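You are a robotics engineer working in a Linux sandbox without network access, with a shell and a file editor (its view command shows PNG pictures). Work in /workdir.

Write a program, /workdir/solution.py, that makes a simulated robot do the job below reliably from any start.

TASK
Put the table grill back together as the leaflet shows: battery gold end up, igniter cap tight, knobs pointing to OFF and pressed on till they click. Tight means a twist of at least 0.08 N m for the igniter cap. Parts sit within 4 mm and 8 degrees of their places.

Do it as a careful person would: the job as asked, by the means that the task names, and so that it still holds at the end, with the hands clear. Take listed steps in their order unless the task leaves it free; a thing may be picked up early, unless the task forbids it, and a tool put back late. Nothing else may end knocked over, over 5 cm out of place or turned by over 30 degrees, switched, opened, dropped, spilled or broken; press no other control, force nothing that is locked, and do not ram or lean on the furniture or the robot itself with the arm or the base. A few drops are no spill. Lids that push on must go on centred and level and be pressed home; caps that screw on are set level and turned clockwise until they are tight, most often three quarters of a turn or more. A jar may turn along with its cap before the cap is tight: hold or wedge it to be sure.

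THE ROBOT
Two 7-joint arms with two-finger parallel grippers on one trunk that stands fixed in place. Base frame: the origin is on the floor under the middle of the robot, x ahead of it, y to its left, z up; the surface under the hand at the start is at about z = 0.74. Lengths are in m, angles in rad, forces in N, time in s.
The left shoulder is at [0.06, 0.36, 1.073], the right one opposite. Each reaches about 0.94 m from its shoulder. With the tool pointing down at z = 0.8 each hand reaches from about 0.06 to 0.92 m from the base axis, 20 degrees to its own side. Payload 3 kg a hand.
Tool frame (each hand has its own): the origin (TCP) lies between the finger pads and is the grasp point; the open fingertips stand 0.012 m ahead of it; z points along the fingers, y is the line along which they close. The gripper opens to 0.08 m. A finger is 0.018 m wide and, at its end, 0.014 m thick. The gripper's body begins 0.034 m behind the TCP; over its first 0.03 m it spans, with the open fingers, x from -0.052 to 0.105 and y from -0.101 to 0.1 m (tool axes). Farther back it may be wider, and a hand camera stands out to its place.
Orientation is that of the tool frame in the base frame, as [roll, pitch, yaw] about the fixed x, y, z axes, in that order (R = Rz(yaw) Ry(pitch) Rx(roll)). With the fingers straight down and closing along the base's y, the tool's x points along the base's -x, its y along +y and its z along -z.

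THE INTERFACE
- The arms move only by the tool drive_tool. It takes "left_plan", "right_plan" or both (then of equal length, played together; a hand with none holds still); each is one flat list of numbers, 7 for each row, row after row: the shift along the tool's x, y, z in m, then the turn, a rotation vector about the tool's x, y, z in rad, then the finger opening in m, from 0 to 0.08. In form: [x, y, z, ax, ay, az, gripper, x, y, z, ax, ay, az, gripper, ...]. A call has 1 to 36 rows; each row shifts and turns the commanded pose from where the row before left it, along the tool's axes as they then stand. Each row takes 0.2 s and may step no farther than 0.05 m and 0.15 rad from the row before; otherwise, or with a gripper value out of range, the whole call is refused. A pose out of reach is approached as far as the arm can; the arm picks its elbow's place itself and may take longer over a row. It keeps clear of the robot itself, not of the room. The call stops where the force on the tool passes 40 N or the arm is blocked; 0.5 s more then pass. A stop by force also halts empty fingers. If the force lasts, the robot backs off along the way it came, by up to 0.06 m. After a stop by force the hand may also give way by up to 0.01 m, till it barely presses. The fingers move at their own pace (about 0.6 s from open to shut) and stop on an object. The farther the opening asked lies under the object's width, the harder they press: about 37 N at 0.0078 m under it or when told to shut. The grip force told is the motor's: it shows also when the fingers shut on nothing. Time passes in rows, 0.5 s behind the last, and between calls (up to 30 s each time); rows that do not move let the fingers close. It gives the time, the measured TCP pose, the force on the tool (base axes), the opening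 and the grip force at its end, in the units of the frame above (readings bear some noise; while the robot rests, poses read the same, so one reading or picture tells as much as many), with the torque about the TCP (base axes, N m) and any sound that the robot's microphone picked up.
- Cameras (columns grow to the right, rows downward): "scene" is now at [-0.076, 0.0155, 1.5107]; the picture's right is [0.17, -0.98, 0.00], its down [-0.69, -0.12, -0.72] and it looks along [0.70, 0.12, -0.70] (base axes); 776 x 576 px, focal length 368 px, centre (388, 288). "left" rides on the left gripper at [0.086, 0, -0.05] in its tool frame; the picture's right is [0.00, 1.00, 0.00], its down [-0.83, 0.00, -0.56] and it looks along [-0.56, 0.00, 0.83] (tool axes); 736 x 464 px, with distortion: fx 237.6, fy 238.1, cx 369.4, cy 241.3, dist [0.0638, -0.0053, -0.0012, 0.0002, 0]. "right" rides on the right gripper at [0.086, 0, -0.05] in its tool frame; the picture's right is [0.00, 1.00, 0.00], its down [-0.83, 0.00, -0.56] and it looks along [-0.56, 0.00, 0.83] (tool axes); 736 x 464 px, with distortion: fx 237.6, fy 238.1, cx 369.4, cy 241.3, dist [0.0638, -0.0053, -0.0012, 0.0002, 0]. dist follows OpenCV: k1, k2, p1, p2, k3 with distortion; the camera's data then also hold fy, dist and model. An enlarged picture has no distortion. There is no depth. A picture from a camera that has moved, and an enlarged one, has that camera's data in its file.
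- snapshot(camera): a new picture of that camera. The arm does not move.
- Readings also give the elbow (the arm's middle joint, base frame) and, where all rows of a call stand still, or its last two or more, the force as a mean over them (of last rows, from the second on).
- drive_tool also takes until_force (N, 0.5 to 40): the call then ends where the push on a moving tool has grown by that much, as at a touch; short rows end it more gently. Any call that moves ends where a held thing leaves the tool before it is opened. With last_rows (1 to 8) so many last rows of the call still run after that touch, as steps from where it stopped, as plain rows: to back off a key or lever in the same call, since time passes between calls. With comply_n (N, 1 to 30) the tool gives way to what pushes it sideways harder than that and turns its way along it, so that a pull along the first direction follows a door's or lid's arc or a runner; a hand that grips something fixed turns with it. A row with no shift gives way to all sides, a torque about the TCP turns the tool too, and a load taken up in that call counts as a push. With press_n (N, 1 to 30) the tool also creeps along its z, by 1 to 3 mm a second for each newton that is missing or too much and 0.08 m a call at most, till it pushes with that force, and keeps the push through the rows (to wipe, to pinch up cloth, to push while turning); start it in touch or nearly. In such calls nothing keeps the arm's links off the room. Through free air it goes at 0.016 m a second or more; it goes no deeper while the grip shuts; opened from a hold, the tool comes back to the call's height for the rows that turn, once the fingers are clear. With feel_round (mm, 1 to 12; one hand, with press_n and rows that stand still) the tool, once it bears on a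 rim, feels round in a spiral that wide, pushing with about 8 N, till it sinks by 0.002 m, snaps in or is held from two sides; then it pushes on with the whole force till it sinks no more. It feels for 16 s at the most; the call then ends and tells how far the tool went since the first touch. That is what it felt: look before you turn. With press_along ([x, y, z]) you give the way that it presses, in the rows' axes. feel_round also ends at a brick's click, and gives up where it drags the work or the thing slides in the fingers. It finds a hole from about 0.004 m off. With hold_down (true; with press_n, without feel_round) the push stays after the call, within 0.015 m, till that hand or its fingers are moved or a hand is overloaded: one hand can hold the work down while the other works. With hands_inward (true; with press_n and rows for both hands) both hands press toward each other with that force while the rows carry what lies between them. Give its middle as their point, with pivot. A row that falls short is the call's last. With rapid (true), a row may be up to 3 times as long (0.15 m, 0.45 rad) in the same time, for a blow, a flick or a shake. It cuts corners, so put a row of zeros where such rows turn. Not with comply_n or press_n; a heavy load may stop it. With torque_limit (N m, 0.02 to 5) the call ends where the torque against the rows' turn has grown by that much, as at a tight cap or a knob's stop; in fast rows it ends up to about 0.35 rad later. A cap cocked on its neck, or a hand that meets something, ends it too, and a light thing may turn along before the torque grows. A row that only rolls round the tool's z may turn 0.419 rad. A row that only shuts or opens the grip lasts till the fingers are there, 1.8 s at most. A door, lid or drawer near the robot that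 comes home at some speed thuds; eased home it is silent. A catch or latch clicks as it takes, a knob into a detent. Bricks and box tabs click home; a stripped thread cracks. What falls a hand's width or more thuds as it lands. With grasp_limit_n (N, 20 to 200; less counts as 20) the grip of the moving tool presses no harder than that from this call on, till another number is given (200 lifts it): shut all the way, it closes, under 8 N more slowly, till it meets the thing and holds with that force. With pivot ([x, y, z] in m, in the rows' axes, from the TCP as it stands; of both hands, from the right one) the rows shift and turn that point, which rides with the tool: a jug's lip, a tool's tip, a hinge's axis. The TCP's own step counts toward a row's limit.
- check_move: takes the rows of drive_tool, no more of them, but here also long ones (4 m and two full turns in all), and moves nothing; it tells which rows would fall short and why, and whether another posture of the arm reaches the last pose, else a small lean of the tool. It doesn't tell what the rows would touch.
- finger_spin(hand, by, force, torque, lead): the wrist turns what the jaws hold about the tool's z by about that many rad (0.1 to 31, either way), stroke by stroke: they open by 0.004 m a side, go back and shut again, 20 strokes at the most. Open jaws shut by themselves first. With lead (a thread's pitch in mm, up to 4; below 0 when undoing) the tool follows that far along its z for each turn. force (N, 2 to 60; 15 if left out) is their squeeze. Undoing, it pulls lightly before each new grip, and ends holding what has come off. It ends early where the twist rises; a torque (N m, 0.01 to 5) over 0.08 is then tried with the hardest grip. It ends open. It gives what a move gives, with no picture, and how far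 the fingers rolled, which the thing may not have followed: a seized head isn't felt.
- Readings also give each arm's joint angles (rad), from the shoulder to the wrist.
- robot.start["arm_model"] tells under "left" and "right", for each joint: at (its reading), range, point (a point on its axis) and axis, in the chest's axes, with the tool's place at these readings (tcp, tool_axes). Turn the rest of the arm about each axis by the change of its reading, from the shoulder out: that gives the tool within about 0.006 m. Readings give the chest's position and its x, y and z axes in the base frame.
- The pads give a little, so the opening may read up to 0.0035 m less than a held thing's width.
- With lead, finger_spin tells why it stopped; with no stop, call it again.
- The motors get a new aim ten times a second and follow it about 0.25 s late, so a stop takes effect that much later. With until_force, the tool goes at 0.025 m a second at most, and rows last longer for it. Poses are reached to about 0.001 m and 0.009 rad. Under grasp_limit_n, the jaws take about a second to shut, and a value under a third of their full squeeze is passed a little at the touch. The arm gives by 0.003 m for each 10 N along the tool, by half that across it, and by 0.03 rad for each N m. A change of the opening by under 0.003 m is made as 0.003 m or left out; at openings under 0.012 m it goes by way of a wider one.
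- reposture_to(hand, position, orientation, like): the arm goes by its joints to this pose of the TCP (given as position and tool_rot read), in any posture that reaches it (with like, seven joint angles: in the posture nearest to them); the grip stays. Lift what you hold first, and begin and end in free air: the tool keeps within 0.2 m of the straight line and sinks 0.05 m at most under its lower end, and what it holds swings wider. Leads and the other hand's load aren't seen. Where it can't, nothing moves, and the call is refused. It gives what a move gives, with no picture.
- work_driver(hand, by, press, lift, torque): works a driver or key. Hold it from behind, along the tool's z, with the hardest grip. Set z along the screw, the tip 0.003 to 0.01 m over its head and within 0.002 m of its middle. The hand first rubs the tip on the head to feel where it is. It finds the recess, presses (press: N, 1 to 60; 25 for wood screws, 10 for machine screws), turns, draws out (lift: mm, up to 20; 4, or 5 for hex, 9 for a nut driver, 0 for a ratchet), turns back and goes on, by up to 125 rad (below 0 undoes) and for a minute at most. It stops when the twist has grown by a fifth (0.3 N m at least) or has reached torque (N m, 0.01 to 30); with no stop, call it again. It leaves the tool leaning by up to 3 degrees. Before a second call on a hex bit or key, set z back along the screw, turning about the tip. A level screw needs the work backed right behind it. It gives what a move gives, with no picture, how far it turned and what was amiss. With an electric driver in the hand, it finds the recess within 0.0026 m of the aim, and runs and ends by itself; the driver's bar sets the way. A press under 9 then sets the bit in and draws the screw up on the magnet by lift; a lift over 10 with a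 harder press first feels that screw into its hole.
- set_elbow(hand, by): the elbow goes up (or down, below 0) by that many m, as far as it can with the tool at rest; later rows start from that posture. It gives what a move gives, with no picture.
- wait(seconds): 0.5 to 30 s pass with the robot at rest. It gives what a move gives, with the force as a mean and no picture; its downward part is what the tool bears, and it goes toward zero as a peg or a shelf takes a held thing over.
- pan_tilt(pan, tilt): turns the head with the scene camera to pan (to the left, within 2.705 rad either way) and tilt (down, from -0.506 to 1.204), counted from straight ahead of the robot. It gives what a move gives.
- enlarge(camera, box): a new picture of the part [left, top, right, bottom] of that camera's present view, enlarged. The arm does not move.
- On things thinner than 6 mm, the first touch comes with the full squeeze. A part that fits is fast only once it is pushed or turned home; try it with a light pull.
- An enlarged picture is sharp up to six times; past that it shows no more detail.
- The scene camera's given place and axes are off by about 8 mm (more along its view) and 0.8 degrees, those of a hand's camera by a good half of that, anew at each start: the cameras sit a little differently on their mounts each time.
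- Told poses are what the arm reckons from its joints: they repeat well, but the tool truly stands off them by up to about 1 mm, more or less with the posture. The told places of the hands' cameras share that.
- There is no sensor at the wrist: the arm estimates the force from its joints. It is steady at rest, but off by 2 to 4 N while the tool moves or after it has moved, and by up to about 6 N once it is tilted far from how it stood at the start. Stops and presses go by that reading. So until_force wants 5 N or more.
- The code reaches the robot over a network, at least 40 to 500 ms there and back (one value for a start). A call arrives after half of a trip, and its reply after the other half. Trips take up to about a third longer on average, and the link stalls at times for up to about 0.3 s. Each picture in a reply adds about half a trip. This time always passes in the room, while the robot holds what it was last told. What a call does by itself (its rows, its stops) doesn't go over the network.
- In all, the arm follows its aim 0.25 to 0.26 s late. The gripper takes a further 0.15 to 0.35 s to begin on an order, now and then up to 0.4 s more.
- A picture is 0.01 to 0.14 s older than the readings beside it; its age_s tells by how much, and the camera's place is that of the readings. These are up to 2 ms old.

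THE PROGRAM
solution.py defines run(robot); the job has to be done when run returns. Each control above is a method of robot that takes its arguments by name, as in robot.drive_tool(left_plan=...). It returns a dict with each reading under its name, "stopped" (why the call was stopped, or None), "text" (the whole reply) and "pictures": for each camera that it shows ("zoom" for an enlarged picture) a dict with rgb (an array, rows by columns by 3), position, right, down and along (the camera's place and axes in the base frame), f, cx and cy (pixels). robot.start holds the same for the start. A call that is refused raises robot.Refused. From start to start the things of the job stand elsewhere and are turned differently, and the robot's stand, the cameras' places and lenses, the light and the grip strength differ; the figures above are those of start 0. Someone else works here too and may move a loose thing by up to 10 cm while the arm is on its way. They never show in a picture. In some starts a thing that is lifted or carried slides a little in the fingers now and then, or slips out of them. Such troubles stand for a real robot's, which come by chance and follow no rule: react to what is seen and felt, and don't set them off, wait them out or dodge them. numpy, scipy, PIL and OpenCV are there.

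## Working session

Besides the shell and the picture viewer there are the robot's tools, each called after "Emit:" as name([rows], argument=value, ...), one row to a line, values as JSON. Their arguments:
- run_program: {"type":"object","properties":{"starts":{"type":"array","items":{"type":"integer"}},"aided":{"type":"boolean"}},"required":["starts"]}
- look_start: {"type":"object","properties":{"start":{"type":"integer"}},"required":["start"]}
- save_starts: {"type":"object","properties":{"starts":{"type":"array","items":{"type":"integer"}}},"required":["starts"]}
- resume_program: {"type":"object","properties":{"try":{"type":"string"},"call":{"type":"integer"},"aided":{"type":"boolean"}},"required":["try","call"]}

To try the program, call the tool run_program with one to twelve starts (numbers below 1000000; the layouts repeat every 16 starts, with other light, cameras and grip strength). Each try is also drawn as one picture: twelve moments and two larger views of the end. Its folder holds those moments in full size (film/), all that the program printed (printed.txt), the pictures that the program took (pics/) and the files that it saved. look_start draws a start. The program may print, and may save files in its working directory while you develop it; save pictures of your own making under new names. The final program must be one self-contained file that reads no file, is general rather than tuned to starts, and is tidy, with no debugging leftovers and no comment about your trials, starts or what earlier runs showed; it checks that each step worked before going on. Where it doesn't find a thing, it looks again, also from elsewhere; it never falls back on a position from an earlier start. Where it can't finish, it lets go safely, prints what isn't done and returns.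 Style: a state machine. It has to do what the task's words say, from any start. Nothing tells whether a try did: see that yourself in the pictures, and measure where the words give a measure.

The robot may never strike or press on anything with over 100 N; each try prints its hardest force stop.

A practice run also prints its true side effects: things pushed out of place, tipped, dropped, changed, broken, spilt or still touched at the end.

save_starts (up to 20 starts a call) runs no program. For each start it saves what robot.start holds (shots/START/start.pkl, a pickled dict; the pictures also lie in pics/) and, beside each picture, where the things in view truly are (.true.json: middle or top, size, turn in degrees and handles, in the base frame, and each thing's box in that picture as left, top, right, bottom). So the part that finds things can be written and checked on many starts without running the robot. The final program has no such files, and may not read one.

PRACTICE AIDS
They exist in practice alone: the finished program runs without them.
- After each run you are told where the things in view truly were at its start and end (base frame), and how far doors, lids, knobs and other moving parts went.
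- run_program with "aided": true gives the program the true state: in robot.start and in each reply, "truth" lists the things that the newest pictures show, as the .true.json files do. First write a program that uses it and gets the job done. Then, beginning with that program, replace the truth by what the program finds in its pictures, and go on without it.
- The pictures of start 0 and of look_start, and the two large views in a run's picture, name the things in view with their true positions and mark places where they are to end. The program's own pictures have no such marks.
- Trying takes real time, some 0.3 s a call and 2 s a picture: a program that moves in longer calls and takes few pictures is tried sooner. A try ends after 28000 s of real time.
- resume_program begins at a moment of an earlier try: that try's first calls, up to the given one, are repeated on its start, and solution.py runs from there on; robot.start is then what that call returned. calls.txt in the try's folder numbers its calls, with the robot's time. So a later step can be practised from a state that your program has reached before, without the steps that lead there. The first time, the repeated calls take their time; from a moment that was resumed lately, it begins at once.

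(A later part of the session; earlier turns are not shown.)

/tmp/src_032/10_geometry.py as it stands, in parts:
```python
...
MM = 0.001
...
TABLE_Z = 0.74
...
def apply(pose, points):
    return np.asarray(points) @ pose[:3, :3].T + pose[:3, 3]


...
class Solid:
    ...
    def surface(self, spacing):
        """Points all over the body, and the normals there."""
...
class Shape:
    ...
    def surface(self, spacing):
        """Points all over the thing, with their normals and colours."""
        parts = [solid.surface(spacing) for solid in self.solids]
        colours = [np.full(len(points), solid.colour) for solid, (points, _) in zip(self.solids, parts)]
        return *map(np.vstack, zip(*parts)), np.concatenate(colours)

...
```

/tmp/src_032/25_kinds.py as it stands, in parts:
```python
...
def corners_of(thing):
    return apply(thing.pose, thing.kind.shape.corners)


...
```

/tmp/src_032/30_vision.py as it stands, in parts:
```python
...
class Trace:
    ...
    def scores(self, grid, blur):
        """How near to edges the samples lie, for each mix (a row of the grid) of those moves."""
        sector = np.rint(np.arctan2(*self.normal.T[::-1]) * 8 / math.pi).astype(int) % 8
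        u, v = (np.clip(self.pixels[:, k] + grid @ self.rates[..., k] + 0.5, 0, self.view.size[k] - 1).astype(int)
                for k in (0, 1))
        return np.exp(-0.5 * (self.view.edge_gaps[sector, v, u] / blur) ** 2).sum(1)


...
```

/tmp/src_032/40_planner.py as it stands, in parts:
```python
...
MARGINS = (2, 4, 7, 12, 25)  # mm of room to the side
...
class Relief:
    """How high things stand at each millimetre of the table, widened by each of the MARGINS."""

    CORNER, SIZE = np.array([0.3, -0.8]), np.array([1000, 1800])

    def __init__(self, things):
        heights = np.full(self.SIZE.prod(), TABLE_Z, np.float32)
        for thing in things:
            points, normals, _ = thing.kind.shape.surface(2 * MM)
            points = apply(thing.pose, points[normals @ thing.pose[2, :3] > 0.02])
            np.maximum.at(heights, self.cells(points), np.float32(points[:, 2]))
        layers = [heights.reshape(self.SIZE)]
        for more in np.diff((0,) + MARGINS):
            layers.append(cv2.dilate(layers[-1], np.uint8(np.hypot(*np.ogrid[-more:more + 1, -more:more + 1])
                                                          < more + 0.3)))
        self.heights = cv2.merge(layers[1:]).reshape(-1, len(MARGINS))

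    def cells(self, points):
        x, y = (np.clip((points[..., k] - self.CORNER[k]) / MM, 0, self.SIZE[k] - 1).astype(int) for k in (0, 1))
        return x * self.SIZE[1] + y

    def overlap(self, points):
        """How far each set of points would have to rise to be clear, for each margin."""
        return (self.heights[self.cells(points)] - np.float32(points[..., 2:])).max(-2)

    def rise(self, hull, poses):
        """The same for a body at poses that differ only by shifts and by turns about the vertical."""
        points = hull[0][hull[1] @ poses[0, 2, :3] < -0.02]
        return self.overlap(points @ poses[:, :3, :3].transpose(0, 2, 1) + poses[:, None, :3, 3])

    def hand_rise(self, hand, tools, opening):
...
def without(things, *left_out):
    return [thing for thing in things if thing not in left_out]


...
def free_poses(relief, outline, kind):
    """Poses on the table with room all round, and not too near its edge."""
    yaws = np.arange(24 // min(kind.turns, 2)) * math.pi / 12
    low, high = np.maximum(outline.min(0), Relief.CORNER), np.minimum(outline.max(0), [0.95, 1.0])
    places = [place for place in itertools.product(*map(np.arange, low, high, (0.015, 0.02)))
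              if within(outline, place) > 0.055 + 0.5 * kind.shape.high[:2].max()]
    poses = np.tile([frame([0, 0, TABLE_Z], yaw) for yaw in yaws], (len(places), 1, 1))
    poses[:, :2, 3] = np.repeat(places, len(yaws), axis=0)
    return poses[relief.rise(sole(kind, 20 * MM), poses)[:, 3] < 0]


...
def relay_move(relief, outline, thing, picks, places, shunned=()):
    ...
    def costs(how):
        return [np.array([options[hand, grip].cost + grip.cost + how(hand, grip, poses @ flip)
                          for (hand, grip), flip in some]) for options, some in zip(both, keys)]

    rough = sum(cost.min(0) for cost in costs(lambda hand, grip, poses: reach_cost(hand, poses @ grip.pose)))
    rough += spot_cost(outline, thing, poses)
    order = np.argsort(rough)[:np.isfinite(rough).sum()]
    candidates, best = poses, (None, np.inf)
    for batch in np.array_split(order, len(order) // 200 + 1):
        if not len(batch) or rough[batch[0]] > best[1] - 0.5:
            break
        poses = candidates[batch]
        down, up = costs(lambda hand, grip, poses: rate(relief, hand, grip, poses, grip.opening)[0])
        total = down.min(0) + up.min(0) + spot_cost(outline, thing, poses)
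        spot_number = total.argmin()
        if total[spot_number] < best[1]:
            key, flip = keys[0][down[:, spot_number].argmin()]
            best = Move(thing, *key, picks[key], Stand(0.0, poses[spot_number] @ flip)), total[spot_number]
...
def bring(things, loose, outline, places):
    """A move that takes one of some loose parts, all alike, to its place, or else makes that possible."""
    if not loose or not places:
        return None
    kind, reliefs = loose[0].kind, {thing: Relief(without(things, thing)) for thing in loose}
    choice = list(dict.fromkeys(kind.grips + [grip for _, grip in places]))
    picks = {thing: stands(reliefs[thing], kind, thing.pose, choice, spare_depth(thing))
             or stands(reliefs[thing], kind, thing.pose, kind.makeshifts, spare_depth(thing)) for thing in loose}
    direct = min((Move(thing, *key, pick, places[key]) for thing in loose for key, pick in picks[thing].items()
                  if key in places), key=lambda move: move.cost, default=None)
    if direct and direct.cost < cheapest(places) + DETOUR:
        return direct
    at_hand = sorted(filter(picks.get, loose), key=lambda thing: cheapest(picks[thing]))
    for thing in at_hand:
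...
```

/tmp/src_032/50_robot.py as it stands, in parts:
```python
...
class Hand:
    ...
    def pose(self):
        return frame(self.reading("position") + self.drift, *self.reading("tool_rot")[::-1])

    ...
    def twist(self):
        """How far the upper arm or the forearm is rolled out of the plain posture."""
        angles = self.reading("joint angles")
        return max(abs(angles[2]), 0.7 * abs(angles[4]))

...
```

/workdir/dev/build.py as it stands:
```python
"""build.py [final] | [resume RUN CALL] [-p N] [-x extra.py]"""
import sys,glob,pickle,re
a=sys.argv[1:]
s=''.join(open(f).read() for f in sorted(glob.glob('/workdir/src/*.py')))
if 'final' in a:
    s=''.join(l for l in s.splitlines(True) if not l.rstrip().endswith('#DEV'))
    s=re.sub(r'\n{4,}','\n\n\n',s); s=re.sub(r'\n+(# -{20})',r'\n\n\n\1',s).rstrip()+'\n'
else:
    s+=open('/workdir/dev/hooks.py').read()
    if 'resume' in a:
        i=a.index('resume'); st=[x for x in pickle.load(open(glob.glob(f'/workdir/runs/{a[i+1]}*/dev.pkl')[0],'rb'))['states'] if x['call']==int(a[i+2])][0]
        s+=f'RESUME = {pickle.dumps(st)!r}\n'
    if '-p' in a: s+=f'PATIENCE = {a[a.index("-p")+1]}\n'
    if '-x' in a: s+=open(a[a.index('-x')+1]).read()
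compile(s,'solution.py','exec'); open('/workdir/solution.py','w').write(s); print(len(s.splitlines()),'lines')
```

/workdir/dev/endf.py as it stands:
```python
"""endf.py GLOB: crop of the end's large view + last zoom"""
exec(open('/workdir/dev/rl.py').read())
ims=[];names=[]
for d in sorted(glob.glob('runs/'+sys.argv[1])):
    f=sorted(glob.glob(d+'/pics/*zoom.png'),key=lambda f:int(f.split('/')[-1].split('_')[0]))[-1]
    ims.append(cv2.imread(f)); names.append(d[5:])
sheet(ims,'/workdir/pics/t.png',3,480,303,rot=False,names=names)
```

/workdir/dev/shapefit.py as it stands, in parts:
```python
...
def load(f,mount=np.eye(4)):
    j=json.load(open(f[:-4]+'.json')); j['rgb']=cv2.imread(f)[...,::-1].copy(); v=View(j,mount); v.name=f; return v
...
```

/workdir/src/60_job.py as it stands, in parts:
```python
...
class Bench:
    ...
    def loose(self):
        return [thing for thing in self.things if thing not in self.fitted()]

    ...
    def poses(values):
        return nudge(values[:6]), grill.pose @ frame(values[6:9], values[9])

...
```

```bash
cd /workdir && cat src/30_vision.py src/35_finder.py
```

```text
# ---------------------------------------------------------------- pictures

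GLARE = 238  # brighter pixels have lost their colour and their detail


class View:
    """An enlarged picture (they have no distortion), the pose of its camera, and the hand that blocks part of it."""

    def __init__(self, picture, mount=np.eye(4)):
        self.rgb, self.hand, self.blockers = np.asarray(picture["rgb"]), None, []
        self.f, self.centre = picture["f"], np.array([picture["cx"], picture["cy"]]) - 0.5
        self.size = np.array(self.rgb.shape[1::-1])
        self.told = camera_pose(picture)
        self.pose = self.told @ mount
        self.tone = cv2.GaussianBlur(np.log(self.rgb.astype(np.float32) + 25), (0, 0), 1.0)

    def edge_gaps(self):
        """For each of eight directions, how far each pixel lies from an edge that faces that way."""
        dx, dy = (cv2.Sobel(self.tone, cv2.CV_32F, *order, scale=500) for order in ((1, 0), (0, 1)))
        strongest = (dx ** 2 + dy ** 2).argmax(2)[..., None]
        dx, dy = (np.take_along_axis(slope, strongest, 2)[..., 0] for slope in (dx, dy))
        edges = cv2.Canny(dx.astype(np.int16), dy.astype(np.int16), 50, 90, L2gradient=True) > 0
        sector = np.arctan2(dy, dx) * 8 / math.pi
        return np.array([cv2.distanceTransform(np.uint8(~edges | (np.abs((sector - k + 4) % 8 - 4) > 1.1)),
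                                               cv2.DIST_L2, 3) for k in range(8)])

    def project(self, points):
        local = apply(inv(self.pose), points)
        return self.centre + self.f * local[..., :2] / np.maximum(local[..., 2:], 1e-3)

    def inside(self, pixels, border=0):
        return ((pixels > border) & (pixels < self.size - 1 - border)).all(-1)

    def shows(self, points, blockers):
        """Which of the points are in the picture, and not behind the hand or other bodies."""
        shown = self.inside(self.project(points), 4)
        for shape, pose in [*blockers, *self.blockers]:
            shown[shown] = ~shape.hides(apply(inv(pose), points[shown]), apply(inv(pose), self.pose[:3, 3]))
        return shown

    def ground(self, pixels, z):
        """Where the rays through these pixels meet the height z."""
        pixels = np.atleast_2d(pixels)
        rays = np.c_[(pixels - self.centre) / self.f, np.ones(len(pixels))] @ self.pose[:3, :3].T
        return self.pose[:3, 3] + rays * ((z - self.pose[2, 3]) / np.minimum(rays[:, 2:], -1e-3))

    def scale(self, points):
        """Pixels per metre at a point, or at each of several."""
        return self.f / np.maximum(apply(inv(self.pose), points)[..., 2], 0.02)


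def camera_pose(picture):
    pose = np.eye(4)
    pose[:3, :3] = Rotation.from_matrix(np.array([picture[k] for k in ("right", "down", "along")]).T).as_matrix()
    pose[:3, 3] = picture["position"]
    return pose


class Trace:
    """The visible edge samples of a shape in a view, to be matched with the picture's edges."""

    def __init__(self, view, shape, pose, blockers=(), most=900):
        self.view, index = view, shape.seen_from(apply(inv(pose), view.pose[:3, 3]))
        index = index[view.shows(apply(pose, shape.points[index]), blockers)]
        self.index = index[np.linspace(0, len(index) - 1, min(most, len(index))).astype(int)]
        self.points, self.along = shape.points[self.index], shape.along[self.index]
        self.scale = view.scale(apply(pose, self.points))

    def scan(self, pose, reach):
        """Contrast peaks across each edge, up to reach pixels to both sides."""
        self.pixels = self.view.project(apply(pose, self.points))
        tangent = unit(self.view.project(apply(pose, self.points + MM * self.along)) - self.pixels)
        self.normal = tangent[:, ::-1] * [1, -1]
        steps, profile = np.arange(-math.ceil(reach) - 2, math.ceil(reach) + 3), 0
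        for slide in (-3, -1, 1, 3):
            spots = (self.pixels + slide * tangent)[:, None] + steps[:, None] * self.normal[:, None]
            profile = profile + cv2.remap(self.view.tone, spots.astype(np.float32), None, cv2.INTER_LINEAR,
                                          borderMode=cv2.BORDER_REPLICATE) / 4
        self.glare = profile[..., 1].min(1) > math.log(GLARE + 25)
        slope = np.linalg.norm(np.gradient(profile, axis=1), axis=2)
        before, after = np.roll(slope, 1, 1), np.roll(slope, -1, 1)
        peak = (slope > before) & (slope >= after)
        peak[:, [0, -1]] = False
        self.fine = steps + np.where(peak, 0.5 * (after - before) / (2 * slope - before - after + 1e-9), 0)
        self.peaks = np.where(peak, slope ** 2 / (slope ** 2 + 0.035 ** 2), 0)

    def match(self, pose, reach):
        """Ties each sample to the likeliest edge of the picture within reach (m)."""
        reach = np.maximum(reach * self.scale, 2.0)[:, None]
        self.scan(pose, reach.max())
        best = (self.peaks * np.exp(-2 * (self.fine / reach) ** 2)).argmax(1)
        rows = np.arange(len(best))
        self.weight = self.peaks[rows, best]
        self.found = self.pixels + self.fine[rows, best][:, None] * self.normal

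    def misses(self, pose):
        """How far (m) each sample lies from the edge that it is tied to."""
        return ((self.view.project(apply(pose, self.points)) - self.found) * self.normal).sum(1) / self.scale

    def hits(self, pose):
        """Which of the samples lie on a clear edge. Those in glare count half."""
        limit = np.maximum(0.4 * MM, 1.2 / self.scale)
        self.match(pose, 2 * limit)
        return np.maximum((np.abs(self.misses(pose)) < limit) & (self.weight > 0.2), self.glare / 2)

    def linearise(self, pose, nudged, size):
        """Notes how the samples move toward each of some poses, a small share (size) of the way out."""
        self.scan(pose, 0)
        self.rates = np.array([self.view.project(apply(other, self.points)) - self.pixels for other in nudged]) / size
        return (self.rates * self.normal).sum(2)

    def scores(self, grid, blur):
        """How near to edges the samples lie, for each mix (a row of the grid) of those moves."""
        sector = np.rint(np.arctan2(*self.normal.T[::-1]) * 8 / math.pi).astype(int) % 8
        u, v = (np.clip(self.pixels[:, k] + grid @ self.rates[..., k] + 0.5, 0, self.view.size[k] - 1).astype(int)
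                for k in (0, 1))
        return np.exp(-0.5 * (self.view.edge_gaps[sector, v, u] / blur) ** 2).sum(1)


def traces_of(views, shape, pose, blockers, most):
    traces = [Trace(view, shape, pose, blockers, most // len(views)) for view in views]
    return [trace for trace in traces if len(trace.index) >= 25]


def search(traces, pose, pivot, spans):
    """The best pose within some shifts and turns (spans, along the axes of the pivot frame), coarse to fine."""
    def moved(twist):
        return pivot @ nudge(twist) @ inv(pivot) @ pose

    axes = np.diag(spans)[spans > 0]
    across = np.hstack([trace.linearise(pose, [moved(1e-3 * axis) for axis in axes], 1e-3) for trace in traces])
    sweeps = np.sqrt(np.mean(across ** 2, axis=1)) + 1e-6
    step = finest = max(0.3 * MM * max(trace.scale.mean() for trace in traces), 0.8)
    while np.prod(2 * np.ceil(sweeps / step) + 1) > 16000:
        step *= 1.15
    counts = np.ceil(sweeps / step).astype(int)
    grid, cell = np.array(list(itertools.product(*[np.linspace(-1, 1, 2 * n + 1) for n in counts]))), 1 / counts
    while True:
        scores = sum(trace.scores(grid, 0.6 * (step + finest)) for trace in traces) / across.shape[1]
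        grid = grid[np.argsort(0.01 * (grid ** 2).sum(1) - scores)[:40]]
        if step <= finest:
            return moved(grid[0] @ axes)
        step, cell = step / 2, cell / 2
        around = np.array(list(itertools.product((-1, 0, 1), repeat=len(axes)))) * cell
        grid = np.unique((grid[:, None] + around).reshape(-1, len(axes)).round(6), axis=0)


def settle(views, shape, pose, guess, play, blockers, pivot):
    """Draws a pose onto the nearest edges, held to the guess by springs as soft as the play."""
    def moved(values):
        return pivot @ nudge(values @ np.diag(play)[play > 0]) @ inv(pivot) @ guess

    def misses(pose):
        return np.concatenate([trace.misses(pose) for trace in traces])

    values = twist_of(inv(pivot) @ pose @ inv(guess) @ pivot)[play > 0] / play[play > 0]
    traces, springs = traces_of(views, shape, pose, blockers, 900), np.eye(len(values))
    if not traces:
        return pose, 0.0
    for reach in (1.4 * MM, 0.9 * MM, 0.6 * MM):
        for trace in traces:
            trace.match(pose, reach)
        weight, scale = np.hstack([(trace.weight, trace.scale) for trace in traces])
        blur = np.maximum(reach / 4, 0.6 / scale)
        for _ in range(4):
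            now = misses(pose)
            rates = np.array([misses(moved(values + 0.01 * axis)) - now for axis in springs]) / 0.01
            pulls = rates * weight / (1 + (now / blur) ** 2) / (4 * blur) ** 2
            values = values - np.linalg.solve(pulls @ rates.T + springs, pulls @ now + values)
            pose = moved(values)
    return pose, float(np.concatenate([trace.hits(pose) for trace in traces]).mean())


def likeliest(fits):
    """Of fits in the order of how likely they were beforehand, a later one wins only if it is clearly better."""
    return functools.reduce(lambda best, other: other if other[1] > best[1] + 0.05 else best, fits)


def fit(views, shape, guess, spans, slack=np.zeros(6), blockers=(), pivot=None):
    """Fits a shape to some pictures. Returns the pose and the share of its edges that were found.

    spans are the shifts and turns that are searched; slack is the play left in the other directions.
    """
    spans, pose = np.array(spans, float), guess
    pivot = frame(apply(guess, shape.middle)) if pivot is None else pivot
    for part in (1, 0.2) if spans[3:].max() > 0.1 else (1,):
        traces = traces_of(views, shape, pose, blockers, 300)
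        if not traces:
            return guess, 0.0
        pose = search(traces, pose, pose @ inv(guess) @ pivot, part * spans)
    play = np.maximum(spans, slack)
    return likeliest([settle(views, shape, guess, guess, np.minimum(play, [MM] * 3 + [0.02] * 3), blockers, pivot),
                      settle(views, shape, pose, guess, play, blockers, pivot)])


def hole_vote(view, kind, pose, blockers):
    """Outlines hardly tell which way up a part lies. From -1 to 1: does a close view show holes where they belong?"""
    holes = np.array({BURNER: BURNER_HOLES, BRIQUETTE: BRIQUETTE_HOLES}.get(kind.part, [])).reshape(-1, 6)
    pose = pose @ kind.rest
    points, normals = apply(pose, holes[:, :3] * MM), holes[:, 3:] @ pose[:3, :3].T
    points = points[((unit(view.pose[:3, 3] - points) * normals).sum(1) > 0.4) & view.shows(points, blockers)]
    if not len(points) or not view.hand:
        return 0.0
    spots = points[:, None] + np.array([-3.2, 3.2, -1, 0, 1])[:, None] * MM * pose[:3, 0]
    tones = cv2.remap(view.tone[..., 1], np.float32(view.project(spots)), None, cv2.INTER_LINEAR)
    return np.sign(tones[:, :2].min(1) - tones[:, 2:].min(1) - 0.05).sum() / (len(points) + len(holes) / 4)


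# ---------------------------------------------------------------- spotting things by their colours

# Logarithms of red / green, green / blue and green, less those of the table: the mean and the spread.
HUES = np.array([[[0.00, 0.00, -0.05], [0.08, 0.05, 0.45]],  # TABLE
                 [[-0.42, -0.13, 0.45], [0.08, 0.05, 0.42]],  # STEEL
                 [[-0.36, -0.01, 0.60], [0.07, 0.04, 0.35]],  # BEIGE
                 [[-0.60, -0.35, -0.45], [0.12, 0.07, 0.35]],  # BLUE
                 [[-0.33, -0.14, -0.85], [0.16, 0.06, 0.30]],  # BLACK
                 [[-0.05, 0.78, -0.10], [0.22, 0.20, 0.50]],  # GOLD
                 [[0.57, -0.07, -0.40], [0.18, 0.08, 0.35]],  # RED
                 [[-0.85, 0.22, -0.30], [0.20, 0.10, 0.35]],  # GREEN
                 [[-0.17, 0.22, 0.00], [0.08, 0.06, 0.35]]], np.float32)  # WOOD
# How a thing may lie: flat on the table, or else leaning on something or on top of it
FLAT = [frame()]
PROPPED = [frame([0, 0, 0.02])] + [frame(**{axis: angle}) for axis in ("pitch", "roll") for angle in (0.5, -0.5)]


def hues_of(rgb):
    tone = np.log(rgb.astype(np.float32) + 12)
    return np.dstack([tone[..., 0] - tone[..., 1], tone[..., 1] - tone[..., 2], tone[..., 1]])


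def sunlit(rgb, hues, least):
    """Patches, of some pixels at least, where the table is so bright that its red is cut off."""
    red, green, _ = cv2.split(np.int16(rgb))
    labels = ndimage.label((red > 0.9 * GLARE) & (red - green > 18) & (np.abs(hues[..., 1]) < 0.17))[0]
    return (labels > 0) & (np.bincount(labels.ravel()) > least)[labels]


def table_outline(view):
    """The corners of the table's top, or None: an oblong of its size, redder just inside than just outside."""
    cell, rim, middle = 0.005, 4, view.ground(view.size / 2, TABLE_Z)[0]
    redness = hues_of(view.rgb) @ [1, -0.7, 0]
    redness = np.float32(np.maximum(redness, np.percentile(redness, 35)))
    top = np.pad(np.ones(np.rint(2 * TABLE_SHAPE.high[:2] / cell).astype(int) + [5, 0], np.float32), rim)
    band = top - cv2.blur(top, (2 * rim + 1,) * 2, borderType=cv2.BORDER_CONSTANT)
    grid, guesses = np.mgrid[-0.7:0.9:cell, -1.1:1.1:cell, :1][..., 0].transpose(1, 2, 0), []
    for yaw in np.arange(-25, 26) * DEG:
        places = apply(frame(middle, yaw), grid)
        plan = cv2.remap(redness, np.float32(view.project(places)), None, cv2.INTER_LINEAR,
                         borderMode=cv2.BORDER_REPLICATE)
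        _, score, _, (column, row) = cv2.minMaxLoc(cv2.filter2D(plan, -1, band))
        guesses.append((score, frame(places[row, column] + [0.012, 0, 0], yaw)))
    pose = max(guesses, key=lambda guess: guess[0])[1]
    support = fit([view], TABLE_SHAPE, pose, [0.02, 0.02, 0.02, 0, 0, 0.02], [0, 0, 0, 0.02, 0.02, 0])[1]
    LOG.append(f"table {support:.2f}")  #DEV
    return np.float32(apply(pose, TABLE_SHAPE.corners[4:])[:, :2]) if support > 0.5 else None


class Chart:
    """A reduced copy of a view, with the odds of each colour at each pixel, and the unexplained part of the table."""

    def __init__(self, view, outline, zoom=0.5):
        self.view, self.zoom, self.scale = view, zoom, zoom * view.scale(view.ground(view.size / 2, TABLE_Z)[0])
        rgb = cv2.resize(view.rgb, None, fx=zoom, fy=zoom, interpolation=cv2.INTER_AREA)
        hues = hues_of(rgb)
        places = self.ground(np.indices(hues.shape[:2])[::-1].reshape(2, -1).T, TABLE_Z)[:, :2]
        shares = (places - outline[0]) @ inv(outline[[1, 3]] - outline[0])
        self.open = np.float32((np.abs(shares - 0.5) < 0.5).all(1).reshape(hues.shape[:2]))
        samples = hues[self.open >= self.open.max()]
        redness = samples[:, 0] - samples[:, 1]
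        hues -= np.median(samples[redness > np.percentile(redness, 85) - 0.15], axis=0)
        odds = np.array([(1 + (((hues - mean) / spread) ** 2).sum(2) / 6) ** -5 for mean, spread in HUES])
        odds[TABLE, sunlit(rgb, hues, (0.07 * self.scale) ** 2)] = 5
        self.odds = odds / (odds.sum(0) + 2e-5)
        self.odds[BEIGE, rgb[..., 1] > GLARE] = 1 - self.odds[TABLE, rgb[..., 1] > GLARE]

    def project(self, points):
        return (self.view.project(points) + 0.5) * self.zoom - 0.5

    def ground(self, pixels, z):
        return self.view.ground((np.asarray(pixels) + 0.5) / self.zoom - 0.5, z)

    def paint(self, canvas, shape, pose, corner=(0, 0)):
        def ahead(points):
            return (points - eye) @ along > 0.01

        along, eye = (inv(pose) @ self.view.pose)[:3, 2:].T
        for solid in sorted(shape.solids, key=lambda solid: -np.linalg.norm(solid.middle - eye) - solid.radius):
            points = solid.corners if ahead(solid.corners).all() else solid.surface(8 * MM)[0]
            pixels = np.clip(self.project(apply(pose, points[ahead(points)])) - corner, -9999, 9999)
            if len(pixels):
                cv2.fillConvexPoly(canvas, cv2.convexHull(np.int32(8 * pixels)), solid.colour, shift=3)
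        return canvas

    def cover(self, shape, pose):
        """Marks the pixels of a known thing as explained."""
        drawn = self.paint(np.zeros(self.open.shape, np.uint8), shape, pose)
        self.open[cv2.dilate(drawn, None, iterations=2) > 0] = 0

    def match(self, shape, pose, reach):
        """Shifts a pose by up to reach (m) to where the colours agree best. Returns it with its score."""
        middle = apply(pose, shape.middle)
        scale = self.view.scale(middle) * self.zoom
        rim, reach = max(2, round(4 * MM * scale)), round(reach * scale)
        pixels = self.project(apply(pose, shape.corners))
        low, high = np.floor(pixels.min(0)).astype(int) - rim, np.ceil(pixels.max(0)).astype(int) + rim
        if (high - low > 2 * self.view.size * self.zoom).any():
            return pose, 0.0
        drawn = self.paint(np.zeros((high - low)[::-1], np.uint8), shape, pose, low)
        halo = (cv2.dilate(drawn, None, iterations=rim) > 0) & (drawn == 0)

        def under(layer, mask):
            window = cv2.warpAffine(layer * self.open, np.c_[np.eye(2), reach - low], tuple(high - low + 2 * reach))
            return cv2.matchTemplate(window, mask.astype(np.float32), cv2.TM_CCORR)

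        def mean(layer, mask):
            return under(layer, mask) / (0.9 * under(1, mask) + 0.1 * mask.sum() + 1e-3)

        colours, areas = np.unique(drawn[drawn > 0], return_counts=True)
        scores = sum(share * mean(0.6 * self.odds[colour] + 0.4 * (1 - self.odds[TABLE]), drawn == colour)
                     for colour, share in zip(colours, np.sqrt(areas) / np.sqrt(areas).sum()))
        scores -= 0.7 * mean(0.6 * self.odds[colours[areas.argmax()]] + 0.4 * (1 - self.odds[TABLE]), halo)
        _, score, _, shift = cv2.minMaxLoc(scores)
        return shifted(pose, *self.ground(self.project(middle) + shift - reach, middle[2])[0] - middle), score


def within(outline, place):
    """How far a place lies inside a polygon."""
    return cv2.pointPolygonTest(outline, (float(place[0]), float(place[1])), True)


def identify(chart, kind, pixel, blockers, spans, props):
    """The best pose of a kind whose spotting colour shows at a pixel: its worth, the pose, and its edges' support."""
    points, _, colours = kind.shape.surface(6 * MM)
    mark = points[colours == kind.colour]
    reach = 0.3 * np.ptp(mark, axis=0).max() + 5 * MM
    step = min(0.35, 14 * MM / np.ptp(points, axis=0).max()) if kind.shape.high[2] < 0.08 else 0.2
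    sweep, matches = 2 * math.pi / kind.turns, []
    for yaw, prop in itertools.product(np.linspace(0, sweep, math.ceil(sweep / step), endpoint=False), props):
        floor = TABLE_Z + HOLDER_FLOOR * (kind is BATTERY) - min((points @ prop[2, :3]).min(), 0)
        pose = frame([0, 0, floor], yaw) @ prop
        anchor = apply(pose, mark.mean(0))
        matches.append(chart.match(kind.shape, shifted(pose, *chart.ground(pixel, anchor[2])[0] - anchor), reach))
    matches.sort(key=lambda match: -match[1])
    if matches[0][1] < 0.3:
        return 0.0, None, 0.0

    def refined(guess, wide):
        view, tilt = chart.view, 0.25 * (props is PROPPED)
        shifts = np.multiply(spans, [wide, wide, 2.5 if tilt else 1])
        pose, support = fit([view], kind.shape, guess, [*shifts, tilt, tilt, step * (kind.turns <= 4)],
                            blockers=blockers)
        looks = chart.match(kind.shape, pose, 0)[1] + 0.3 * hole_vote(view, kind, pose, blockers)
        if not tilt:
            pose = frame(view.ground(view.project(pose[:3, 3]), guess[2, 3])[0], yaw_of(pose))
        return 0.7 * looks + support - 0.6 * tilt, pose, support

    results = [refined(pose, 1) for pose, score in matches[:3 + len(props)] if score > matches[0][1] - 0.12]
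    best = max(results, key=lambda result: result[0])[1]
    if kind is GRATE:  # it looks much the same some bars farther on
        results += [refined(best @ frame([0, bars * BAR_PITCH * MM, 0]), 1) for bars in (-3, -2, -1, 1, 2, 3)]
        best = max(results, key=lambda result: result[0])[1]
    results += [refined(best @ frame(yaw=yaw), 2) for yaw in ((0, math.pi) if kind.turns == 1 else (0,))]
    return max(results, key=lambda result: result[0])


def spot(chart, wanted, known, spans=(0.006, 0.006, 0)):
    """Finds things of the wanted kinds (a list with repeats) among the unexplained pixels of a chart.

    Only a hand's camera is near enough to make out parts that have tumbled.
    """
    found, wanted, view = [], list(wanted), chart.view
    for colour in (GREEN, GOLD, BLUE, WOOD, BEIGE, BLACK, STEEL):
        beds = {GOLD: (GRATE, TRAY), BLUE: (GRATE,)}.get(colour, ())  # a part that has fallen on these still stands out
        for shape, pose in bodies(thing for thing in known if thing.kind not in beds) + view.blockers:
            if colour != GREEN:
                chart.cover(shape, pose)
        untried = np.ones_like(chart.open)
        for _ in range(len(wanted) + (3 if view.hand else 6)):
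            kinds = [kind for kind in dict.fromkeys(wanted + TUMBLED * bool(view.hand))
                     if kind.part in wanted and kind.colour == colour]
            if not kinds:
                break
            size = min(min((kind.shape.high - kind.shape.low)[:2]) for kind in kinds) * chart.scale
            density = cv2.GaussianBlur(chart.odds[colour] * chart.open, (0, 0), 0.3 * size) * untried
            _, peak, _, pixel = cv2.minMaxLoc(density)
            if peak < (0.2 if view.hand else 0.12):
                break
            results, blockers = [], bodies(known + found)
            for props in (FLAT, PROPPED) if view.hand else (FLAT,):
                results += [(*identify(chart, kind, pixel, blockers, spans, props), kind) for kind in kinds]
                worth, pose, support, kind = max(results, key=lambda result: result[0])
                if not 0.6 < worth < 1.22:
                    break
            LOG.append((NAME(kind), round(peak, 2), round(worth, 2), round(support, 2), pose is not None and pose[:3, 3].round(3).tolist() + [round(tilt_of(pose) / DEG)], *([" ".join(f"{NAME(r[3])[-2:]}:{r[0]:.2f}/{r[2]:.2f}" for r in sorted(results, key=lambda r: -r[0])[:3])] if view.hand else [])))  #DEV
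            if worth < 1.02 or support < 0.6:
                cv2.circle(untried, pixel, round(0.6 * size), 0, -1)
                continue
            chart.cover(kind.shape, pose)
            if view.inside(view.project(apply(pose, kind.shape.points))).mean() > 0.9:
                found.append(Thing(kind, pose))
                found[-1].log = LOG[-1] if view.hand else LOG.pop()  #DEV
                wanted.remove(kind.part)
    return found
def NAME(k): return k.name + ("" if not k.then else " " + "-+"[int(k.rest[2, :3].sum() > 0)] + "xyz"[np.abs(k.rest[2, :3]).argmax()])  #DEV
ALL = [GRILL, LEAFLET, HOLDER, CUP, BURNER, TRAY, BRIQUETTE, GRATE, BATTERY, CAP, KNOB] + TUMBLED  #DEV
LOG=[]  #DEV
```

```bash
cd /workdir && grep -n -A22 "functools\.\(lru_\)\?cache" src/10_geometry.py src/20_shapes.py src/25_kinds.py | cut -d- -f3- | cut -c1-130
```

```text
src/10_geometry.py:210:    @functools.cache
    def surface(self, spacing):
        """Points all over the thing, with their normals and colours."""
        parts = [solid.surface(spacing) for solid in self.solids]
        colours = [np.full(len(points), solid.colour) for solid, (points, _) in zip(self.solids, parts)]
        return *map(np.vstack, zip(*parts)), np.concatenate(colours)

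    def hides(self, points, eye):
        hidden = np.zeros(len(points), bool)
        for solid in self.solids:
            hidden[~hidden] = solid.hides(points[~hidden], eye)
        return hidden

    def seen_from(self, eye):
        """The numbers of the samples that show as edges from there."""
        rays = unit(eye - self.points)
        a, b = (rays * self.rows[:, 5:8]).sum(1), (rays * self.rows[:, 8:]).sum(1)
        shown = (a * b < 0) | ((self.rows[:, 3] > 0) & (np.minimum(a, b) > 0.12))
        index = np.flatnonzero(shown & (np.abs((rays * self.along).sum(1)) < 0.96))
        return index[~self.hides(self.points[index], eye)]


src/20_shapes.py:79:@functools.cache
def hand_shape(opening):
    """The palm and the fingers at an opening (mm), in the tool's axes. Only the black pads are traced."""
    solids = [Solid([oblong(37, 200, -34), oblong(43, 203, -40), oblong(64, 204, -100)], traced="none")]
    for side in (1, -1):
        for colour, rings in ((BLACK, [(17.4, 0, 9.4, 9.9), (17.4, 0, 9.4, -5.3)]),
                              (STEEL, [(16.4, 9.9, 14, 9.9), (16.4, 9.9, 15.5, -5)]),
                              (STEEL, [(17.4, 8.2, 15.5, -5), (21, 17, 26, -23)]),
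                              (STEEL, [(21, 17, 26, -23), (21, 17, 26, -34)])):
            solids.append(Solid([oblong(width, outer - inner, z, 0, side * (opening + inner + outer) / 2)
                                 for width, inner, outer, z in rings], colour, "all" if colour == BLACK else "none"))
    return Shape(solids, 1.0)


src/20_shapes.py:93:@functools.cache
def hand_hull(opening):
    """Points, with normals, on the room that the hand needs at an opening (mm)."""
    camera = [(95, -43), (113, -69), (87, -88), (68, -60)]
    finger = [(17.6, 0, 14.2, 13.4), (21, 4, 25.4, -23), (21, 4, 26, -34)]
    parts = [Solid([oblong(width, outer - inner, z, 0, side * (opening + inner + outer) / 2)
                    for width, inner, outer, z in finger]).surface(3 * MM) for side in (1, -1)]
    parts += [solid.surface(6 * MM) for solid in (
        Solid([oblong(38, 203, -32.3), oblong(46, 206, -40), oblong(68, 208, -100)]), box(-55, -26, -21, 21, -82, -43),
        box(25, 80, -12, 12, -90, -64), Solid([[[x, y, z] for x, z in camera] for y in (-16, 16)]))]
    parts.append(post([(50, -100), (95, -118), (95, -165)], count=16).surface(15 * MM))
    return tuple(map(np.vstack, zip(*parts)))
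```

```bash
cd /workdir && rm -rf /tmp/src_033 && cp -r src /tmp/src_033 && grep -n "CORNER\|\.SIZE\|reliefs" src/*.py | cut -c1-150; python3 - <<'E'
def sub(p,a,b):
    s=open(p).read(); assert s.count(a)==1,(p,a,s.count(a)); open(p,'w').write(s.replace(a,b))
P='src/40_planner.py'
sub(P,'''    """How high things stand at each millimetre of the table, widened by each of the MARGINS."""

    CORNER, SIZE = np.array([0.3, -0.8]), np.array([1000, 1800])

    def __init__(self, things):
        heights = np.full(self.SIZE.prod(), TABLE_Z, np.float32)
        for thing in things:
            points, normals, _ = thing.kind.shape.surface(2 * MM)
            points = apply(thing.pose, points[normals @ thing.pose[2, :3] > 0.02])
            np.maximum.at(heights, self.cells(points), np.float32(points[:, 2]))
        layers = [heights.reshape(self.SIZE)]
''','''    """How high things stand at each millimetre of the table, widened by each of the MARGINS."""

    def __init__(self, things):
        corners, border = np.vstack([corners_of(thing) for thing in things])[:, :2], MARGINS[-1] + 5
        self.corner = (np.floor(corners.min(0) / MM) - border) * MM
        self.size = ((corners.max(0) - self.corner) / MM).astype(int) + border
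        heights = np.full(self.size.prod(), TABLE_Z, np.float32)
        for thing in things:
            points, normals, _ = thing.kind.shape.surface(2 * MM)
            points = apply(thing.pose, points[normals @ thing.pose[2, :3] > 0.02])
            np.maximum.at(heights, self.cells(points), np.float32(points[:, 2]))
        layers = [heights.reshape(self.size)]
''')
sub(P,'''        x, y = (np.clip((points[..., k] - self.CORNER[k]) / MM, 0, self.SIZE[k] - 1).astype(int) for k in (0, 1))
        return x * self.SIZE[1] + y
''','''        x, y = (np.clip((points[..., k] - self.corner[k]) / MM, 0, self.size[k] - 1).astype(int) for k in (0, 1))
        return x * self.size[1] + y
''')
sub(P,'''        return self.overlap(points @ poses[:, :3, :3].transpose(0, 2, 1) + poses[:, None, :3, 3])
''','''        return np.vstack([self.overlap(points @ batch[:, :3, :3].transpose(0, 2, 1) + batch[:, None, :3, 3])
                          for batch in batches(poses, 100)])
''')
sub(P,'np.maximum(outline.min(0), Relief.CORNER)','np.maximum(outline.min(0), [0.3, -0.8])')
sub(P,'''    for batch in np.array_split(order, len(order) // 200 + 1):
''','''    for batch in batches(order, 200):
''')
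sub('src/30_vision.py','''        scores = sum(trace.scores(grid, 0.6 * (step + finest)) for trace in traces) / across.shape[1]
''','''        scores = np.hstack([sum(trace.scores(batch, 0.6 * (step + finest)) for trace in traces)
                            for batch in batches(grid, 500)]) / across.shape[1]
''')
E
sed -n 40,110p src/10_geometry.py; grep -n -A3 "def corners_of" src/*.py; grep -n "self.corners\|self.low" src/10_geometry.py
```

```text
src/40_planner.py:60:    CORNER, SIZE = np.array([0.3, -0.8]), np.array([1000, 1800])
src/40_planner.py:63:        heights = np.full(self.SIZE.prod(), TABLE_Z, np.float32)
src/40_planner.py:68:        layers = [heights.reshape(self.SIZE)]
src/40_planner.py:75:        x, y = (np.clip((points[..., k] - self.CORNER[k]) / MM, 0, self.SIZE[k] - 1).astype(int) for k in (0, 1))
src/40_planner.py:76:        return x * self.SIZE[1] + y
src/40_planner.py:253:    low, high = np.maximum(outline.min(0), Relief.CORNER), np.minimum(outline.max(0), [0.95, 1.0])
src/40_planner.py:414:    kind, reliefs = loose[0].kind, {thing: Relief(without(things, thing)) for thing in loose}
src/40_planner.py:416:    picks = {thing: stands(reliefs[thing], kind, thing.pose, choice, spare_depth(thing))
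src/40_planner.py:417:             or stands(reliefs[thing], kind, thing.pose, kind.makeshifts, spare_depth(thing)) for thing in loose}
src/40_planner.py:424:        relay, cost = relay_move(reliefs[thing], outline, thing, picks[thing], places)
src/40_planner.py:432:        ways = ways_out(reliefs[thing], outline, thing)
src/40_planner.py:435:        if move := ways and (slide_move(reliefs[thing], thing, ways)
src/40_planner.py:436:                             or bring(things, rakes, outline, rake_stands(reliefs[thing], thing, ways))):
    pose[:3, 3] = twist[:3]
    return pose


def twist_of(pose):
    return np.r_[pose[:3, 3], Rotation.from_matrix(pose[:3, :3]).as_rotvec()]


def inv(pose):
    return np.linalg.inv(pose)


def apply(pose, points):
    return np.asarray(points) @ pose[:3, :3].T + pose[:3, 3]


def shifted(pose, x=0.0, y=0.0, z=0.0):
    """The pose moved along the axes of the frame that it is given in."""
    moved = pose.copy()
    moved[:3, 3] += (x, y, z)
    return moved


def yaw_of(pose):
    return math.atan2(pose[1, 0], pose[0, 0])


def tilt_of(pose):
    return math.acos(np.clip(pose[2, 2], -1, 1))


def wrap(angle):
    return (angle + math.pi) % (2 * math.pi) - math.pi


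def unit(vectors):
    return vectors / (np.linalg.norm(vectors, axis=-1, keepdims=True) + 1e-12)


def apart(a, b):
    """Distance and angle between two poses."""
    twist = twist_of(inv(a) @ b)
    return np.linalg.norm(twist[:3]), np.linalg.norm(twist[3:])


# ---------------------------------------------------------------- shapes (written in mm)

class Solid:
    """A convex body through a stack of outlines with equally many corners.

    traced says which edges pictures are matched with ("all", "top", "outline" or "none"), weight how much they count.
    """

    def __init__(self, rings, colour=STEEL, traced="all", weight=1.0):
        rings = np.array(rings, float) * MM
        self.colour, self.traced, self.weight, (self.levels, self.count) = colour, traced, weight, rings.shape[:2]
        self.corners = rings.reshape(-1, 3)
        self.middle = self.corners.mean(0)
        self.radius = np.linalg.norm(self.corners - self.middle, axis=1).max()
        low, high = rings[:-1], rings[1:]
        sides = np.cross(np.roll(low, -1, 1) - high, np.roll(high, -1, 1) - low).reshape(-1, 3)
        ends = [np.cross(ring, np.roll(ring, -1, 0)).sum(0) for ring in rings[[0, -1]]]
        normals, anchors = unit(np.vstack([sides, ends])), np.vstack([*low, rings[0, 0], rings[-1, 0]])
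        self.normals = normals * np.sign(((anchors - self.middle) * normals).sum(1))[:, None]
        self.offsets = (self.normals * anchors).sum(1)

    def edges(self):
        """Each traced edge as its two corners and its two faces."""
        n, top = self.count, self.levels - 1
        levels = {"none": [], "top": [top]}.get(self.traced, range(self.levels))
        for level, i in itertools.product(levels, range(n)):
src/25_kinds.py:56:def corners_of(thing):
src/25_kinds.py-57-    return apply(thing.pose, thing.kind.shape.corners)
src/25_kinds.py-58-
src/25_kinds.py-59-
96:        self.corners = rings.reshape(-1, 3)
97:        self.middle = self.corners.mean(0)
98:        self.radius = np.linalg.norm(self.corners - self.middle, axis=1).max()
118:        rings, n = self.corners.reshape(self.levels, self.count, 3), self.count
182:        self.corners = np.vstack([solid.corners for solid in solids])
199:        self.low, self.high = self.corners.min(0), self.corners.max(0)
200:        self.middle = (self.low + self.high) / 2
207:        a, b = (self.corners[self.rows[:, k].astype(int)] for k in (0, 1))
```

```bash
cd /workdir && python3 - <<'E'
def sub(p,a,b):
    s=open(p).read(); assert s.count(a)==1,(p,a,s.count(a)); open(p,'w').write(s.replace(a,b))
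sub('src/10_geometry.py','''    return np.linalg.norm(twist[:3]), np.linalg.norm(twist[3:])

''','''    return np.linalg.norm(twist[:3]), np.linalg.norm(twist[3:])


def batches(array, size):
    """An array in pieces of up to that size, which take less memory to work on."""
    return np.array_split(array, len(array) // size + 1)

''')
P='src/40_planner.py'
sub(P,'''    if not loose or not places:
        return None
    kind, reliefs = loose[0].kind, {thing: Relief(without(things, thing)) for thing in loose}
''','''    @functools.lru_cache(1)
    def around(thing):
        return Relief(without(things, thing))

    if not loose or not places:
        return None
    kind = loose[0].kind
''')
s=open(P).read().replace('reliefs[thing]','around(thing)'); open(P,'w').write(s)
E
(python3 dev/t_mem.py 032_start87 /tmp/m87b.npy > /tmp/m87b.txt 2>&1 &  python3 dev/t_mem.py 031_start81 /tmp/m81b.npy > /tmp/m81b.txt 2>&1; wait); paste /tmp/m87b.txt /tmp/m81b.txt; python3 -c "
import numpy as np
for k in (87,81):
    a,b=np.load(f'/tmp/m{k}a.npy'),np.load(f'/tmp/m{k}b.npy'); print(a.shape,b.shape, a.shape==b.shape and (np.abs(a-b).max(),np.flatnonzero(np.abs(a-b).max((1,2))>1e-6)))"
```

```text
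import       peak 103 now 103 anon 54 cpu 1	import       peak 103 now 103 anon 54 cpu 1
outline      peak 176 now 154 anon 97 cpu 2	outline      peak 176 now 151 anon 94 cpu 2
grill        peak 217 now 149 anon 90 cpu 3	grill        peak 217 now 148 anon 89 cpu 3
survey       peak 194 now 148 anon 88 cpu 12	survey       peak 196 now 167 anon 107 cpu 13
fits         peak 210 now 148 anon 88 cpu 57	fits         peak 191 now 177 anon 118 cpu 55
grease cup   peak 194 now 156 anon 96 cpu 57	grease cup   peak 212 now 156 anon 96 cpu 57
burner       peak 207 now 156 anon 96 cpu 62	burner       peak 214 now 156 anon 96 cpu 61
tray         peak 205 now 156 anon 96 cpu 63	tray         peak 210 now 156 anon 96 cpu 62
briquette    peak 211 now 157 anon 97 cpu 82	briquette    peak 212 now 200 anon 140 cpu 77
grate        peak 206 now 206 anon 146 cpu 94	grate        peak 200 now 200 anon 140 cpu 84
battery      peak 206 now 206 anon 146 cpu 94	battery      peak 200 now 200 anon 140 cpu 84
igniter cap  peak 206 now 206 anon 146 cpu 95	igniter cap  peak 200 now 200 anon 140 cpu 85
end          peak 206 now 206 anon 146 cpu 95	end          peak 200 now 200 anon 140 cpu 85
tumbled      peak 206 now 206 anon 146 cpu 97	tumbled      peak 205 now 205 anon 145 cpu 87
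hands        peak 206 now 206 anon 146 cpu 97	hands        peak 205 now 205 anon 145 cpu 87
(301, 4, 4) (301, 4, 4) (np.float64(0.0), array([], dtype=int64))
(302, 4, 4) (302, 4, 4) (np.float64(0.0), array([], dtype=int64))
```

```bash
cd /workdir && python3 dev/endf.py '033*'; python3 dev/build.py final; awk 'length>120' solution.py | wc -l; python3 -c "import solution"; cp solution.py /tmp/solution_034.py; rm -rf /tmp/src_034; cp -r src /tmp/src_034; diff /tmp/solution_033.py solution.py | grep -c '^[<>]'; df -h /workdir | tail -1; du -sh runs
```

```text
2120 lines
0
46
/dev/vda        252G   13G   69G  16% /
11G	runs
```

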